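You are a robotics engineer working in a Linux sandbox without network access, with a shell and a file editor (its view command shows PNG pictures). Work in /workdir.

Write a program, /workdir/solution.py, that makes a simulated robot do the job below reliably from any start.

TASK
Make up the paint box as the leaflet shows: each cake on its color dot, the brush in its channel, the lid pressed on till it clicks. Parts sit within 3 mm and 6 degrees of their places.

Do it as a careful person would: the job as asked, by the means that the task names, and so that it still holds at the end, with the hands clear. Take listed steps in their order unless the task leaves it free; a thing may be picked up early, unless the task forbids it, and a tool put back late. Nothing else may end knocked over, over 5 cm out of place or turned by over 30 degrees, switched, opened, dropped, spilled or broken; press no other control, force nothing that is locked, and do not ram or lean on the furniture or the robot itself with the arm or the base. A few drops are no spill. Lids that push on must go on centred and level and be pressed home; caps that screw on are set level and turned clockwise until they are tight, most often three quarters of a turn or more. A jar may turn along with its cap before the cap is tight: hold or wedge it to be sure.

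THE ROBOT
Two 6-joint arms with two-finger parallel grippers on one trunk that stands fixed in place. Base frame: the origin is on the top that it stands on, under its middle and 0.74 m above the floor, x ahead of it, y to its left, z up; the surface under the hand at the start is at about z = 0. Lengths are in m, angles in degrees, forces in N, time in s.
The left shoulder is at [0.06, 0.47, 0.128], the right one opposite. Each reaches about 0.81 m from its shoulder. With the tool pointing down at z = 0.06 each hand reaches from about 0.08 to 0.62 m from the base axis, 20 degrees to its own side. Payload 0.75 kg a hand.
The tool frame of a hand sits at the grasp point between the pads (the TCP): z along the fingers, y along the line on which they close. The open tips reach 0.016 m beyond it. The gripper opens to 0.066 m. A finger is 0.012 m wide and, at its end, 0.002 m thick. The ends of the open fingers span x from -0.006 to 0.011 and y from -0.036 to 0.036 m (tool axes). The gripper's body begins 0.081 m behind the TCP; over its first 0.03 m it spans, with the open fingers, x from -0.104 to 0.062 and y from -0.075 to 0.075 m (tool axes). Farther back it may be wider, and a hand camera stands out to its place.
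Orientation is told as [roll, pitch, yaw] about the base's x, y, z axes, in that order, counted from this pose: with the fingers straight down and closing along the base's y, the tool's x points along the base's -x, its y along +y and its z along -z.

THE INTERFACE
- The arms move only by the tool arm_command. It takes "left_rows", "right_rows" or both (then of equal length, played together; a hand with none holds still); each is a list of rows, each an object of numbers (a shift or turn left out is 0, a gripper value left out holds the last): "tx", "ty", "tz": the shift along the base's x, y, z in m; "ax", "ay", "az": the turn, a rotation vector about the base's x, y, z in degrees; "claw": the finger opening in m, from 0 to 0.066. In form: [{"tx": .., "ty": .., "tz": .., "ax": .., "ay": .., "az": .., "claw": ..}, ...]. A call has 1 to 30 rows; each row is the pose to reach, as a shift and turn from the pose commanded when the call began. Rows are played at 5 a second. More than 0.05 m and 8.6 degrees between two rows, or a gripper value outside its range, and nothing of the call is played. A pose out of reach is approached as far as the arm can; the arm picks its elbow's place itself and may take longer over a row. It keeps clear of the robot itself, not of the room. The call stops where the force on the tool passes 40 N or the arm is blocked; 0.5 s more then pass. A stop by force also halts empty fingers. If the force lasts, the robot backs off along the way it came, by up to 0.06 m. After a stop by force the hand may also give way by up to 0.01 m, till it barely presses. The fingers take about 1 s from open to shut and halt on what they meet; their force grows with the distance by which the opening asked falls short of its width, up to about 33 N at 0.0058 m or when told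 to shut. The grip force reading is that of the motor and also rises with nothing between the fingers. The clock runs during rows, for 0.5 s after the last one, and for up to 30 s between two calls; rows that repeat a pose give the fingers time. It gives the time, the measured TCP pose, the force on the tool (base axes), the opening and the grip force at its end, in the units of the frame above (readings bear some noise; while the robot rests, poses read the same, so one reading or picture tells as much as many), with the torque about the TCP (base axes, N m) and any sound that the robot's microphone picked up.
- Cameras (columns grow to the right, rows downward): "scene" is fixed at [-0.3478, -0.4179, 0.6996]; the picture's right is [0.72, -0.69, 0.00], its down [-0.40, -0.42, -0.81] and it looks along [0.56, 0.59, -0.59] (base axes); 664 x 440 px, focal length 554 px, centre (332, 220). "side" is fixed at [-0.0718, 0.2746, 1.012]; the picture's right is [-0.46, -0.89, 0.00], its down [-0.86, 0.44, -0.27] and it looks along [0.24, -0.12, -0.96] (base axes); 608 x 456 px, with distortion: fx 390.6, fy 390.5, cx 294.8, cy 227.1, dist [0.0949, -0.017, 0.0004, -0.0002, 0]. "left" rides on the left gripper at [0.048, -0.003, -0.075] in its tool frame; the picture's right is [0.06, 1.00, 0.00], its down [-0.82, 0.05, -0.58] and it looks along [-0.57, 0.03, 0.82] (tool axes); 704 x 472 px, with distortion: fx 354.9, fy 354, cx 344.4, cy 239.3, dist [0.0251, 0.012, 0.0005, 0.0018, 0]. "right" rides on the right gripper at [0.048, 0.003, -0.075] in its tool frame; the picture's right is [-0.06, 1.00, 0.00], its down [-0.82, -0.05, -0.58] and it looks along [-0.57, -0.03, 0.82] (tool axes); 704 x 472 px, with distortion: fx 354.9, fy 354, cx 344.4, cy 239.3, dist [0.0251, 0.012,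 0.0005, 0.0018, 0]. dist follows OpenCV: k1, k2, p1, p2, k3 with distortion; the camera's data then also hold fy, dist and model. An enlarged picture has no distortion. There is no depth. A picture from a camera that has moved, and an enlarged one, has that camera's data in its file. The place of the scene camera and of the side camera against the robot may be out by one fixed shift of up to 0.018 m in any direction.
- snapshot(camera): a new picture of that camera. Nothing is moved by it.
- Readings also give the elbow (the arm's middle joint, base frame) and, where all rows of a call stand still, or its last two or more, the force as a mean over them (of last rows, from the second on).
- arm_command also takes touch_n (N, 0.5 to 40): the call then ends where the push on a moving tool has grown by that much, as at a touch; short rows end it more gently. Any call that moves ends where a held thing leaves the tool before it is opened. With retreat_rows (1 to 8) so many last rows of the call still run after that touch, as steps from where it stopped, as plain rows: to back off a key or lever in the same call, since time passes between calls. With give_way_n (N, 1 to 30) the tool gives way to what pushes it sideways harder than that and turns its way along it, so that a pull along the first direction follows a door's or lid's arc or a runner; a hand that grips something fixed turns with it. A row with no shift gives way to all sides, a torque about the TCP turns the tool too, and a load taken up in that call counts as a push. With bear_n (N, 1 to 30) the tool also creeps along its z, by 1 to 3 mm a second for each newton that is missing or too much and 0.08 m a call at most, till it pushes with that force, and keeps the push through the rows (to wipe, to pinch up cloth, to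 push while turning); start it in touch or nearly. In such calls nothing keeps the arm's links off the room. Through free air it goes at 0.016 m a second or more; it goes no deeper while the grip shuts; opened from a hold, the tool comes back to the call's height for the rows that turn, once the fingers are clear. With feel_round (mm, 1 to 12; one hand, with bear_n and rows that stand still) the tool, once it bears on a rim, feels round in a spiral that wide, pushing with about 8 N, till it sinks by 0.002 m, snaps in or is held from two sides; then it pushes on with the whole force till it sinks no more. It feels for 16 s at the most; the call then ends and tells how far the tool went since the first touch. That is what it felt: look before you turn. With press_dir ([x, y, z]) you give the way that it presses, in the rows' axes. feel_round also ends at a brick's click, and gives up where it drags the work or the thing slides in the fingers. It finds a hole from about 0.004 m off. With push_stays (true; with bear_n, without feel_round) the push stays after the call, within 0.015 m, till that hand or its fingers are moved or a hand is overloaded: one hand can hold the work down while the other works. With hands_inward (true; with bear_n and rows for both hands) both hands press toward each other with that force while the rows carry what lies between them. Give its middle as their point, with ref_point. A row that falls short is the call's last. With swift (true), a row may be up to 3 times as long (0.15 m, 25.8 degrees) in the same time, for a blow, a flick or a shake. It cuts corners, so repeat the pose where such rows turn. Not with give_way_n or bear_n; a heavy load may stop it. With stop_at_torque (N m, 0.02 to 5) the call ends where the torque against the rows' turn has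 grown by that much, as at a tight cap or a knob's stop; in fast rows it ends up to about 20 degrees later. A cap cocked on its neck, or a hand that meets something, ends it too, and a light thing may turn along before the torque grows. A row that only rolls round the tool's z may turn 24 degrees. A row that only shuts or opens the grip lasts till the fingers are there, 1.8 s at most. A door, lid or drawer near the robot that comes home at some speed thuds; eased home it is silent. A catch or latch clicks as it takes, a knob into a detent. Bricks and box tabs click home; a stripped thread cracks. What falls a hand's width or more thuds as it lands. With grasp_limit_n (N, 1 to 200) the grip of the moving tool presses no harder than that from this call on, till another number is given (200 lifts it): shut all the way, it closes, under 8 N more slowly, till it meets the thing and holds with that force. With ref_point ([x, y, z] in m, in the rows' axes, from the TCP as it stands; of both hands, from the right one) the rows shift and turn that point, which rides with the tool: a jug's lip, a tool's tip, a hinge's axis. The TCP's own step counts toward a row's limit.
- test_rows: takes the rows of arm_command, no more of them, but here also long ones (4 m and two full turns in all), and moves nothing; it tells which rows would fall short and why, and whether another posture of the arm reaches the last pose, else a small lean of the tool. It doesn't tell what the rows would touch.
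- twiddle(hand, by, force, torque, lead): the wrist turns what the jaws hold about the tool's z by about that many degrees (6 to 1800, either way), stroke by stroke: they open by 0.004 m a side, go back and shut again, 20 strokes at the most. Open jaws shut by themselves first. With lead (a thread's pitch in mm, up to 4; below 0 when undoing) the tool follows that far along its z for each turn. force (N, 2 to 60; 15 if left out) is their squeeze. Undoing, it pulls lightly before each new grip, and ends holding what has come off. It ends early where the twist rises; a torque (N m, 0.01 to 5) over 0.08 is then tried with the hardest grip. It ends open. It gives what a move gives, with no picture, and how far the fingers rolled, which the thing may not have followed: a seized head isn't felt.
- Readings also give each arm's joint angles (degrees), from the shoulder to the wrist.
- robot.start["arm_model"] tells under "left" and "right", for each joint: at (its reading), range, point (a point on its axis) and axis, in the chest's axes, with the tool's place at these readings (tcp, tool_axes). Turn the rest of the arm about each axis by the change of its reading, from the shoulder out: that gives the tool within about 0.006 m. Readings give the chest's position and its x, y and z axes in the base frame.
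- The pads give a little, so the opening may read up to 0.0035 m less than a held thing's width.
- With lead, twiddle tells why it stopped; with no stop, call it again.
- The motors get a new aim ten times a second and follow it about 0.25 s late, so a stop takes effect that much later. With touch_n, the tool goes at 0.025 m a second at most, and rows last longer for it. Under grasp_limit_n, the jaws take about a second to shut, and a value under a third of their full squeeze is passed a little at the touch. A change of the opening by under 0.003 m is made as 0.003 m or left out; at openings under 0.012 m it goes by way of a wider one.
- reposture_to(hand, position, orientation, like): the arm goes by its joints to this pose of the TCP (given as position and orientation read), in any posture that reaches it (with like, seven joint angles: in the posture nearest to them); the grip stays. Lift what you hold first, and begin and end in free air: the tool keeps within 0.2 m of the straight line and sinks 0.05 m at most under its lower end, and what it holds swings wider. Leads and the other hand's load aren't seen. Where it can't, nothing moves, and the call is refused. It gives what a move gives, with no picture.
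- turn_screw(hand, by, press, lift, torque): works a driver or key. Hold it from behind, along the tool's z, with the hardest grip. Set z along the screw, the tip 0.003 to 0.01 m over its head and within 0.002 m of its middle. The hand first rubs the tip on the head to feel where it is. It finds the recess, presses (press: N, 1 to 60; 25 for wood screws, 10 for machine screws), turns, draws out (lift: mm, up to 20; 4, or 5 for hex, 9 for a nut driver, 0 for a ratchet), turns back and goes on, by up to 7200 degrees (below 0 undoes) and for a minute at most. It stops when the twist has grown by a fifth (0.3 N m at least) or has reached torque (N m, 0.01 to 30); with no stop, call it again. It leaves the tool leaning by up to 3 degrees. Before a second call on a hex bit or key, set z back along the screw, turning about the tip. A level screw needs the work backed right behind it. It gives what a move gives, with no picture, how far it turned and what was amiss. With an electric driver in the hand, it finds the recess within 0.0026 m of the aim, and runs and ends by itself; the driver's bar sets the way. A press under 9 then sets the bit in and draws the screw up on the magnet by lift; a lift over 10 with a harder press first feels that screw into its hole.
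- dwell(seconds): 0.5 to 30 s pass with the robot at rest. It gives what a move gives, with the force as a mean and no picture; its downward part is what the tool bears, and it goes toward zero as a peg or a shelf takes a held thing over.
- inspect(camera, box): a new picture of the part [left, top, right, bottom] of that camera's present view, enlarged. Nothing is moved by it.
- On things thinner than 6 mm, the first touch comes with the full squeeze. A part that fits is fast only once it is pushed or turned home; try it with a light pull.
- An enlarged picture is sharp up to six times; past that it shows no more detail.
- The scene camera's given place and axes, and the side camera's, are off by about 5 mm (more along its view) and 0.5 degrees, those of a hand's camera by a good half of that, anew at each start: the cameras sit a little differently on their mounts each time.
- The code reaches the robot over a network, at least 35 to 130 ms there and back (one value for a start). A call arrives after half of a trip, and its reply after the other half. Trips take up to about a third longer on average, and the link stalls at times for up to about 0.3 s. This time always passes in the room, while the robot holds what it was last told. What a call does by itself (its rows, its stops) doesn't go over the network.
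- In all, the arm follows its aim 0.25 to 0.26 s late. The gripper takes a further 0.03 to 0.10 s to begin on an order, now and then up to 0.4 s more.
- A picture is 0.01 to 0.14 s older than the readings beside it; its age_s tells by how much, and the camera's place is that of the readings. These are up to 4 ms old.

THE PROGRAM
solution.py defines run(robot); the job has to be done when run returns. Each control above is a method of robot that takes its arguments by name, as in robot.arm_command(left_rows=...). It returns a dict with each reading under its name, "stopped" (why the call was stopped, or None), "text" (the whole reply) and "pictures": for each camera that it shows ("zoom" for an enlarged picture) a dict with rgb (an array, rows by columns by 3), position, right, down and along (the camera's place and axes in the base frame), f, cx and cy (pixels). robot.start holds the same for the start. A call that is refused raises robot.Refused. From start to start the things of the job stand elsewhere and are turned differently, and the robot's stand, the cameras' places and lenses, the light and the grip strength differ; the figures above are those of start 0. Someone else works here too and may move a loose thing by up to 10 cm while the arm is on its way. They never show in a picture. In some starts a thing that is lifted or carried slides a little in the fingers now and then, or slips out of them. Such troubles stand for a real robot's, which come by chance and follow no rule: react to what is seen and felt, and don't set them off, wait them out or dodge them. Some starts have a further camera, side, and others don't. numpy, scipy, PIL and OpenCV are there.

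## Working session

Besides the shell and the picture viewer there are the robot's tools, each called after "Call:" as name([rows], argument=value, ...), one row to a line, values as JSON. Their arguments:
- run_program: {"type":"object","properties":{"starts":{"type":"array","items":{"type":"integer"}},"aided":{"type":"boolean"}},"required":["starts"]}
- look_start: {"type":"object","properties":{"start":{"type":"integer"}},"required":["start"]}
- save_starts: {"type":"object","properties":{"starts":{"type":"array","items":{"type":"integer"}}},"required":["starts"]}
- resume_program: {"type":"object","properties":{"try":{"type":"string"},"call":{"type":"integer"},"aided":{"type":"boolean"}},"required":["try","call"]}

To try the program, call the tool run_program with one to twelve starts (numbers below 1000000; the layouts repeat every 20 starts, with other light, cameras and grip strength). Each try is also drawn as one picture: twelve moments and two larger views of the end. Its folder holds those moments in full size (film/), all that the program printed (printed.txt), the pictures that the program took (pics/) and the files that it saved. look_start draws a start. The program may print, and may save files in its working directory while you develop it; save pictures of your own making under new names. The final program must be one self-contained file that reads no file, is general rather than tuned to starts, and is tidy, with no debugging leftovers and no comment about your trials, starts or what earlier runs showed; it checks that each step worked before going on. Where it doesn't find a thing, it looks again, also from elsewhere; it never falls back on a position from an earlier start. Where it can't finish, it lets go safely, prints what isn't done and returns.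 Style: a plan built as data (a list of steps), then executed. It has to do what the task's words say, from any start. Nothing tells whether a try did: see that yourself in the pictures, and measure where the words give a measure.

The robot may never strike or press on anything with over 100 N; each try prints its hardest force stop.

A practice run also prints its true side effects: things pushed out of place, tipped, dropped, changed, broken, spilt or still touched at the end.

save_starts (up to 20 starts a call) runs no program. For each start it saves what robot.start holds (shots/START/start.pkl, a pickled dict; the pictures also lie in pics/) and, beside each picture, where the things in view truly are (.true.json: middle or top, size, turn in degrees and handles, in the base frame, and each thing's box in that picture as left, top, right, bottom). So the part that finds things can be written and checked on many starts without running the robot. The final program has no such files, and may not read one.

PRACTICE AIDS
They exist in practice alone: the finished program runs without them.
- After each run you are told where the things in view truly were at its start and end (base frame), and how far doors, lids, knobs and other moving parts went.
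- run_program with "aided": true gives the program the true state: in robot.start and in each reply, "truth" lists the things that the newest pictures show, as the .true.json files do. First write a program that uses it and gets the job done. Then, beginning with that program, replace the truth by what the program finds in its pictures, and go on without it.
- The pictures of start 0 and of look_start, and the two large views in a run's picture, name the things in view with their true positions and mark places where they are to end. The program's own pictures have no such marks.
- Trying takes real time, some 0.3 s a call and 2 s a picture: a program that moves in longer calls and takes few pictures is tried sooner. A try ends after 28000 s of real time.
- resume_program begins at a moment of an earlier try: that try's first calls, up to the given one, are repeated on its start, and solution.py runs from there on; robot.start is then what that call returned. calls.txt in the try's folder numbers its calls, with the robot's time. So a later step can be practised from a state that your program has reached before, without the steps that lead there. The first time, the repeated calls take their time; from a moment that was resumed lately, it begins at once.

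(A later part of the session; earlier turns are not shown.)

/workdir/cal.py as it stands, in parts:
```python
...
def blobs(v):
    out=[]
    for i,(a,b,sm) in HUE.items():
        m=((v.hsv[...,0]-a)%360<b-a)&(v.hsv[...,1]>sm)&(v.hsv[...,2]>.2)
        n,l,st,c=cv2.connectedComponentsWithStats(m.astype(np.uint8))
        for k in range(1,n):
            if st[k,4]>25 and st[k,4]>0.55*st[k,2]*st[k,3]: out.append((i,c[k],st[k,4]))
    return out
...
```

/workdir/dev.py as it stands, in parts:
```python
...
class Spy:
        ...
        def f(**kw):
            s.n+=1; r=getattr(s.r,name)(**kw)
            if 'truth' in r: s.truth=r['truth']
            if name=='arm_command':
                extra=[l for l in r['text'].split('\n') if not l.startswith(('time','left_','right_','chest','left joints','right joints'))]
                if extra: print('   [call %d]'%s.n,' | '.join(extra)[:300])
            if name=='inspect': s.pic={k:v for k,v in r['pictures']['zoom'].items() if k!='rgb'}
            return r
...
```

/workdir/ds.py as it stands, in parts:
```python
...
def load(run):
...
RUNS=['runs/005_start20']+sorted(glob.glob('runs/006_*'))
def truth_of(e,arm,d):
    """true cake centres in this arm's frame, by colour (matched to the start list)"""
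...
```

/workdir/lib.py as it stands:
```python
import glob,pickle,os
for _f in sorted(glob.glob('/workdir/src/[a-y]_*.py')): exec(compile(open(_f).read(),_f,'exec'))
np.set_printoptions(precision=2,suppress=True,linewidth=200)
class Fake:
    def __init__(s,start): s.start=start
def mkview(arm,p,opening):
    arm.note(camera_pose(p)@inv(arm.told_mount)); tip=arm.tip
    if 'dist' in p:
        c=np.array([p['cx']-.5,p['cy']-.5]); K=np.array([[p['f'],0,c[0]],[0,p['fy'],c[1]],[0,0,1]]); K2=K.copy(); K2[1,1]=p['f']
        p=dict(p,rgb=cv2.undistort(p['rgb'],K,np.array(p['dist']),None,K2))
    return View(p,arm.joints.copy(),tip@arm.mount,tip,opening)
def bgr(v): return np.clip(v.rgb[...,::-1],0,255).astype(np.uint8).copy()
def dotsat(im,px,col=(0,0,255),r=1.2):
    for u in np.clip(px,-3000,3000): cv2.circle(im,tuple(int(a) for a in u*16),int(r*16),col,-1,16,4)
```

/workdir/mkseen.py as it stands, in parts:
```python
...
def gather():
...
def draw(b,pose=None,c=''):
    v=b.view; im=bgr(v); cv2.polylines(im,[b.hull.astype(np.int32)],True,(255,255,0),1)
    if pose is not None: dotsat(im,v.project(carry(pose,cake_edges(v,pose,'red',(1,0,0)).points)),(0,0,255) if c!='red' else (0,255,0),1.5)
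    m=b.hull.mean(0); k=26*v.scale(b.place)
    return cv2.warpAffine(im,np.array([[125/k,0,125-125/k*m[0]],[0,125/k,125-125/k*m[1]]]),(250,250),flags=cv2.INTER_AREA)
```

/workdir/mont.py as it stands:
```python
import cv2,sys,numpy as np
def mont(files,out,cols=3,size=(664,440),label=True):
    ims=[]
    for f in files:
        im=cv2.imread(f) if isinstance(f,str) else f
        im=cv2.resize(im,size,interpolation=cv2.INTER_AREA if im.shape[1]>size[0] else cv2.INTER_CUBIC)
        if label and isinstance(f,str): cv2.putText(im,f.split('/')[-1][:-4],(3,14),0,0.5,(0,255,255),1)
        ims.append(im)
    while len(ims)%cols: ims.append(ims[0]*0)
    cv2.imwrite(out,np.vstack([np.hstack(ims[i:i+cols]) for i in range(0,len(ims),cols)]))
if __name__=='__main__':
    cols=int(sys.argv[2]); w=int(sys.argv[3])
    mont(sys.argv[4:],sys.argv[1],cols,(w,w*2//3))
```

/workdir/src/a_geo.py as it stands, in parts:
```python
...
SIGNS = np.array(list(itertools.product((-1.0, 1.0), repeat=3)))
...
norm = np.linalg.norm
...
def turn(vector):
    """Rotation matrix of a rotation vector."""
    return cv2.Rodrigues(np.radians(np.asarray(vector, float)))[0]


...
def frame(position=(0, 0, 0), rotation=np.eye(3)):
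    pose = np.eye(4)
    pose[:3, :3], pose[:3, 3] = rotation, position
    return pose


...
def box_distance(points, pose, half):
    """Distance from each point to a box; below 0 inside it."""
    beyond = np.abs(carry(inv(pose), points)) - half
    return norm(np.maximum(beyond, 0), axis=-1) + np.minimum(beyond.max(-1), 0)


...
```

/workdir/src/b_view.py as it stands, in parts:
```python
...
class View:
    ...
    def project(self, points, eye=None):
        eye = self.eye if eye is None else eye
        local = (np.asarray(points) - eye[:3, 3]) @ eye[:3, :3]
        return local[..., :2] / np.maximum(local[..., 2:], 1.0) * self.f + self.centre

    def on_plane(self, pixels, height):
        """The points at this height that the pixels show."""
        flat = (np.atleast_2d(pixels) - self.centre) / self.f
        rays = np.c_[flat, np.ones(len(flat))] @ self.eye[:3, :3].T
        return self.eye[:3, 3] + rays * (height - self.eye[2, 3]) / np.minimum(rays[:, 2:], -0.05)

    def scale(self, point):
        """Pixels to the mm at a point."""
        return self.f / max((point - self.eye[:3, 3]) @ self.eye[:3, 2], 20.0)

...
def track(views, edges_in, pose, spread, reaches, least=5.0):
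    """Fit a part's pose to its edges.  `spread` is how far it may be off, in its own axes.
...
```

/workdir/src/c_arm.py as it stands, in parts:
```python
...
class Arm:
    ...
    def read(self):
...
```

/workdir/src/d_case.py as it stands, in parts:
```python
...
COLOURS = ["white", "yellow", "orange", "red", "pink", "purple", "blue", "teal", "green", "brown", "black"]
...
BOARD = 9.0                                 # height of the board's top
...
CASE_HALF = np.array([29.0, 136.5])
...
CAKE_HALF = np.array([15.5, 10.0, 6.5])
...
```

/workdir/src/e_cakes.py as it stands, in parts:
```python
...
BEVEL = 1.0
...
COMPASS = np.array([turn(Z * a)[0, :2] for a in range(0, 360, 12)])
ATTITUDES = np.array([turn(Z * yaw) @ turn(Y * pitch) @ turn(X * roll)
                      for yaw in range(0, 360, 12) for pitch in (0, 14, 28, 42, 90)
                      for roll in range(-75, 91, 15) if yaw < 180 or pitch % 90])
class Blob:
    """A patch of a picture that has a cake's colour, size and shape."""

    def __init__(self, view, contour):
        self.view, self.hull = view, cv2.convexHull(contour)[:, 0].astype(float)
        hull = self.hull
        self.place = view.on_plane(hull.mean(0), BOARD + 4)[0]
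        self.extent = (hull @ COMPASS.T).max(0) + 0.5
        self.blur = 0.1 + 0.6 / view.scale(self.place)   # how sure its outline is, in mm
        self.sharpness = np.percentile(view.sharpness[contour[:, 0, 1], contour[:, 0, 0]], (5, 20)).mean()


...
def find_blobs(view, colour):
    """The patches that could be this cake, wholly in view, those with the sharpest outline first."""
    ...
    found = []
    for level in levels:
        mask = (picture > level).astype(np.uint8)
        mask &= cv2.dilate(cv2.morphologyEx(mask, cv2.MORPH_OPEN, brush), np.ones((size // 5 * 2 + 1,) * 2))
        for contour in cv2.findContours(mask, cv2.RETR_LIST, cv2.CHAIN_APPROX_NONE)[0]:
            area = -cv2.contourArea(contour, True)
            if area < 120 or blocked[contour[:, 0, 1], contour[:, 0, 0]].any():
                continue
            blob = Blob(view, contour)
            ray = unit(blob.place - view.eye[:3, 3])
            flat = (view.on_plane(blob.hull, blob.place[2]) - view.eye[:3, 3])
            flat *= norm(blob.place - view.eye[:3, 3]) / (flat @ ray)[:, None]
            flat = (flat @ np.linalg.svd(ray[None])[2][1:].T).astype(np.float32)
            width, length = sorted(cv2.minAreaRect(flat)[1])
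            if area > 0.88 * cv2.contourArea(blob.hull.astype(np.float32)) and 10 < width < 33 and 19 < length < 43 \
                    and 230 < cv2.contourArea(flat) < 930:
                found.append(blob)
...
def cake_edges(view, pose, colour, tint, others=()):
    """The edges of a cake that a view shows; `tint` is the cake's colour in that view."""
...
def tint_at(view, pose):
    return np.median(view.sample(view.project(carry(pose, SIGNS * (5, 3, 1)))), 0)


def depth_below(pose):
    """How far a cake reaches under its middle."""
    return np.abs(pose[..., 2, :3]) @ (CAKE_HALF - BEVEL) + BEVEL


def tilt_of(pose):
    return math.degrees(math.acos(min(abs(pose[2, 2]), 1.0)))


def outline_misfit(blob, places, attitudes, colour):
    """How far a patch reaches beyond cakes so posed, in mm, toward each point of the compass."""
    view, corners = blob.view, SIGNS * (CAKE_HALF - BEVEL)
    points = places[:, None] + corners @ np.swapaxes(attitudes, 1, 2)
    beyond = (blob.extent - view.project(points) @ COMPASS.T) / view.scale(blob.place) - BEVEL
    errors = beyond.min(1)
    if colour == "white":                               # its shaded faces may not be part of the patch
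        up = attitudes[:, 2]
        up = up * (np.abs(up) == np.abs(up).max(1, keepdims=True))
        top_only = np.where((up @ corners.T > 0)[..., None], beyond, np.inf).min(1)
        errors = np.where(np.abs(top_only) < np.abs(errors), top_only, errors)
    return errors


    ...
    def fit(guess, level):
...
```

```bash
cd /workdir && python3 - <<'E'
s=open('src/e_cakes.py').read()
a=s.index('def outline_misfit')
s=s[:a]+'''def outline_misfit(blob, places, attitudes):
    """How far a patch reaches beyond cakes so posed, in mm, toward each point of the compass."""
    view, corners = blob.view, SIGNS * (CAKE_HALF - BEVEL)
    points = places[:, None] + corners @ np.swapaxes(attitudes, 1, 2)
    beyond = (blob.extent - view.project(points) @ COMPASS.T) / view.scale(blob.place) - BEVEL
    up = attitudes[:, 2] * (np.abs(attitudes[:, 2]) == np.abs(attitudes[:, 2]).max(1, keepdims=True))
    whole, top = beyond.min(1), np.where((up @ corners.T > 0)[..., None], beyond, np.inf).min(1)
    return np.where((whole < 0) & (np.abs(top) + blob.doubt < -whole), top - blob.doubt, whole)


def cake_guesses(blobs):
    """Resting poses that roughly give these outlines: the best level ones and the best tilted ones."""
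    blob = blobs[-1]
    level = np.abs(ATTITUDES[:, 2]).max(1) > 0.999
    attitudes = np.vstack([ATTITUDES, ATTITUDES[level]])
    heights = depth_below(attitudes) + BOARD * (np.arange(len(attitudes)) >= len(ATTITUDES))
    pixels = np.tile(blob.hull.mean(0), (len(attitudes), 1))
    for _ in range(3):
        places = blob.view.on_plane(pixels, heights[:, None])
        pixels += outline_misfit(blob, places, attitudes) @ COMPASS * 2 / len(COMPASS) * blob.view.scale(blob.place)
    costs = sum(np.log1p(np.abs(outline_misfit(each, places, attitudes)) / 0.7).mean(1) * each.weight
                for each in blobs)
    guesses = {True: [], False: []}
    for k in np.argsort(costs)[:400]:
        is_level = bool(np.abs(attitudes[k, 2]).max() > 0.999)
        pose = frame(places[k], attitudes[k])
        if len(guesses[is_level]) < (3 if is_level else 5) and not any(alike(pose, g, 4, 17) for g in guesses[is_level]):
            guesses[is_level].append(pose)
    return guesses


def alike(pose, other, shift, spin):
    """Whether two poses of a cake are the same to within a shift and a turn."""
    return norm(pose[:3, 3] - other[:3, 3]) < shift and \\
        np.abs(np.diag(pose[:3, :3].T @ other[:3, :3])).min() > math.cos(math.radians(spin))


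def fit_cake(blobs, colour):
    """The resting pose of a cake seen in some patches, and how well the pictures agree (0 to 1)."""
    views = [blob.view for blob in blobs]
    tints = {blob.view: tint_at(blob.view, frame(blob.place)) for blob in blobs}

    def edges(view, pose):
        return cake_edges(view, pose, colour, tints[view])

    fits = []
    for level, guesses in cake_guesses(blobs).items():
        for guess in guesses:
            spin = np.where(np.abs(guess[2, :3]) > 0.9, 6, 0.3) if level else [6, 6, 6]
            pose, share = track(views, edges, guess, np.r_[2, 2, 2, spin], (2.0, 1.5, 0.8, 0.5), 4)
            astray = [np.minimum(np.abs(outline_misfit(blob, pose[None, :3, 3], pose[None, :3, :3])), 1.5).mean()
                      for blob in blobs]
            afloat = 0 if level else max(abs(pose[2, 3] - depth_below(pose)) - 2, 0) + max(12 - tilt_of(pose), 0) / 2
            fits.append((share - 0.25 * np.average(astray, weights=[blob.weight for blob in blobs])
                         - 0.02 * afloat + 0.06 * level, pose))
    score, pose = max(fits, key=lambda fit: fit[0])
    return pose, score


'''
s=s.replace("def __init__(self, view, contour):","def __init__(self, view, contour, colour):").replace("Blob(view, contour)","Blob(view, contour, colour)")
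s=s.replace("        self.blur = 0.1 + 0.6 / view.scale(self.place)   # how sure its outline is, in mm\n","        self.weight = min(view.scale(self.place) / 4, 1)\n        self.doubt = 0.1 if colour == \"white\" else 0.6   # the price of leaving out shaded faces\n")
s=s.replace("for yaw in range(0, 360, 12) for pitch","for yaw in range(0, 360, 9) for pitch")
open('src/e_cakes.py','w').write(s)
E
cat > t.py <<'E'
exec(open('mkseen.py').read())
import time
G=gather(); rows=[]; bad=[]; t0=time.time()
for r,c,s,p,t in G:
    for k,tags in enumerate(['A','SA','AB','SAB']):
        if tags[-1] not in s or k==3: continue
        bl=[b for q in tags for b in s.get(q,[])[-1:]]
        pose,sc=fit_cake(bl,c); err=pose[:3,3]-p+[2,0,.5]; dt=tilt_of(pose)-t['tilt']
        wrong=abs(dt)>6 or abs(err[2])>3
        rows.append([*err,dt,sc,wrong,k])
        if k>0 and (wrong or sc<0.55):
            print(r,tags,c,'z %.1f'%err[2],'tilt',round(tilt_of(pose)),t['tilt'],'sc %.2f'%sc); bad.append(draw(bl[-1],pose,c))
a=np.array(rows); print(time.time()-t0)
for k in (0,1,2):
    b=a[a[:,6]==k]; print(len(b),'wrong',b[:,5].sum(),'mean',b[:,:5].mean(0),'std',b[:,:5].std(0),'pct',np.percentile(b[:,4],[2,10,50]))
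mont(bad[:24],'v/a.png',8,(250,250))
E
python3 t.py | tail -40
```

```text
25 AB white z -2.2 tilt 21 0 sc 0.58Traceback (most recent call last):
  File "/workdir/t.py", line 12, in <module>
    print(r,tags,c,'z %.1f'%err[2],'tilt',round(tilt_of(pose)),t['tilt'],'sc %.2f'%sc); bad.append(draw(bl[-1],pose,c))
                                                                                                   ~~~~^^^^^^^^^^^^^^^
  File "<string>", line 24, in draw
  File "/workdir/src/e_cakes.py", line 83, in cake_edges
    to_ground = GROUND - toned(tint)
                         ~~~~~^^^^^^
  File "/workdir/src/b_view.py", line 18, in toned
    return 100 * np.log(colours + 20)
                        ~~~~~~~~^~~~
TypeError: can only concatenate tuple (not "int") to tuple
```

```bash
cd /workdir && sed -i "s/'red',(1,0,0))/'red',np.ones(3))/" mkseen.py && python3 t.py | tail -40
```

```text
25 AB white z -2.2 tilt 21 0 sc 0.58
28 AB yellow z 0.2 tilt 16 24 sc 0.87
28 SA orange z -1.2 tilt 34 35 sc 0.49
45.70918321609497
138 wrong 4.0 mean [-0.33  0.12 -0.43 -0.19  1.  ] std [0.81 0.42 1.21 1.96 0.06] pct [0.85 0.89 1.03]
138 wrong 0.0 mean [-0.34  0.12 -0.36 -0.01  0.87] std [0.81 0.4  1.07 0.92 0.1 ] pct [0.68 0.75 0.87]
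134 wrong 2.0 mean [-0.42  0.1  -0.02  0.2   0.95] std [0.8  0.44 0.97 2.06 0.09] pct [0.7  0.84 0.99]
```

```bash
cd /workdir && cat > t.py <<'E'
exec(open('ds.py').read())
tr=[];fl=[]
for r in RUNS:
    d,arms=load(r); found=set()
    for e in d['log']:
        if e['tag'] not in('survey',) or e['h'] not in arms: continue
        v=view(e,arms); T=truth_of(dict(truth=d['start']['truth']),arms[e['h']],d); case=arms[e['h']].case
        for c in COLOURS:
            for b in find_blobs(v,c):
                if b.place[0]>480 or box_distance(b.place[None],case,np.r_[CASE_HALF,20])[0]<3: continue
                pose,sc=fit_cake([b],c)
                if norm((b.place-T[c][0])[:2])<20: tr.append((sc,b.sharpness)); found.add(c)
                else: fl.append((round(sc,2),round(float(b.sharpness)),r[-2:],c,*b.place[:2].round().astype(int).tolist()))
    print(r[-2:],[(c,T[c][0][:2].round()) for c in COLOURS if c not in found],end=' ')
print(); print(np.percentile(tr,[0,2,10,50],0)); print([(float(f[0]),*f[1:]) for f in sorted(fl)[::-1][:14]],len(fl))
d,arms=load(RUNS[2]); mont([e['file'] for e in d['log'] if e['tag']=='cal'][:8],'v/a.png',4,(480,320))
E
python3 t.py | tail -40
```

```text
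20 [('white', array([ 90., 335.])), ('purple', array([200., 255.]))] 22 [] 23 [] 25 [('yellow', array([ 194., -160.]))] 26 [('yellow', array([ 402., -286.])), ('red', array([ 336., -349.])), ('pink', array([ 241., -258.])), ('purple', array([181., 160.])), ('blue', array([ 248., -339.])), ('green', array([ 165., -301.]))] 27 [('black', array([217., 173.]))] 28 [] 29 [('blue', array([167., -47.]))] 31 [] 32 [] 33 [] 34 [('purple', array([202., 146.])), ('brown', array([ 201., -123.])), ('black', array([166., 203.]))] 36 [] 
[[ 0.25  1.54]
 [ 0.58  6.05]
 [ 0.7  11.86]
 [ 0.86 25.1 ]]
[(0.85, 17, '36', 'pink', 158, -248), (0.81, 9, '25', 'pink', 327, -223), (0.81, 5, '28', 'pink', 246, -303), (0.8, 6, '27', 'pink', 216, -137), (0.79, 11, '34', 'pink', 339, -161), (0.79, 5, '29', 'pink', 221, -274), (0.78, 5, '28', 'pink', 248, -305), (0.76, 8, '29', 'pink', 221, -273), (0.75, 3, '20', 'white', 409, -184), (0.74, 7, '34', 'pink', 337, -163), (0.73, 6, '22', 'pink', 271, -314), (0.72, 7, '31', 'pink', 190, -266), (0.72, 5, '25', 'pink', 328, -222), (0.68, 3, '34', 'pink', 338, -162)] 100
```

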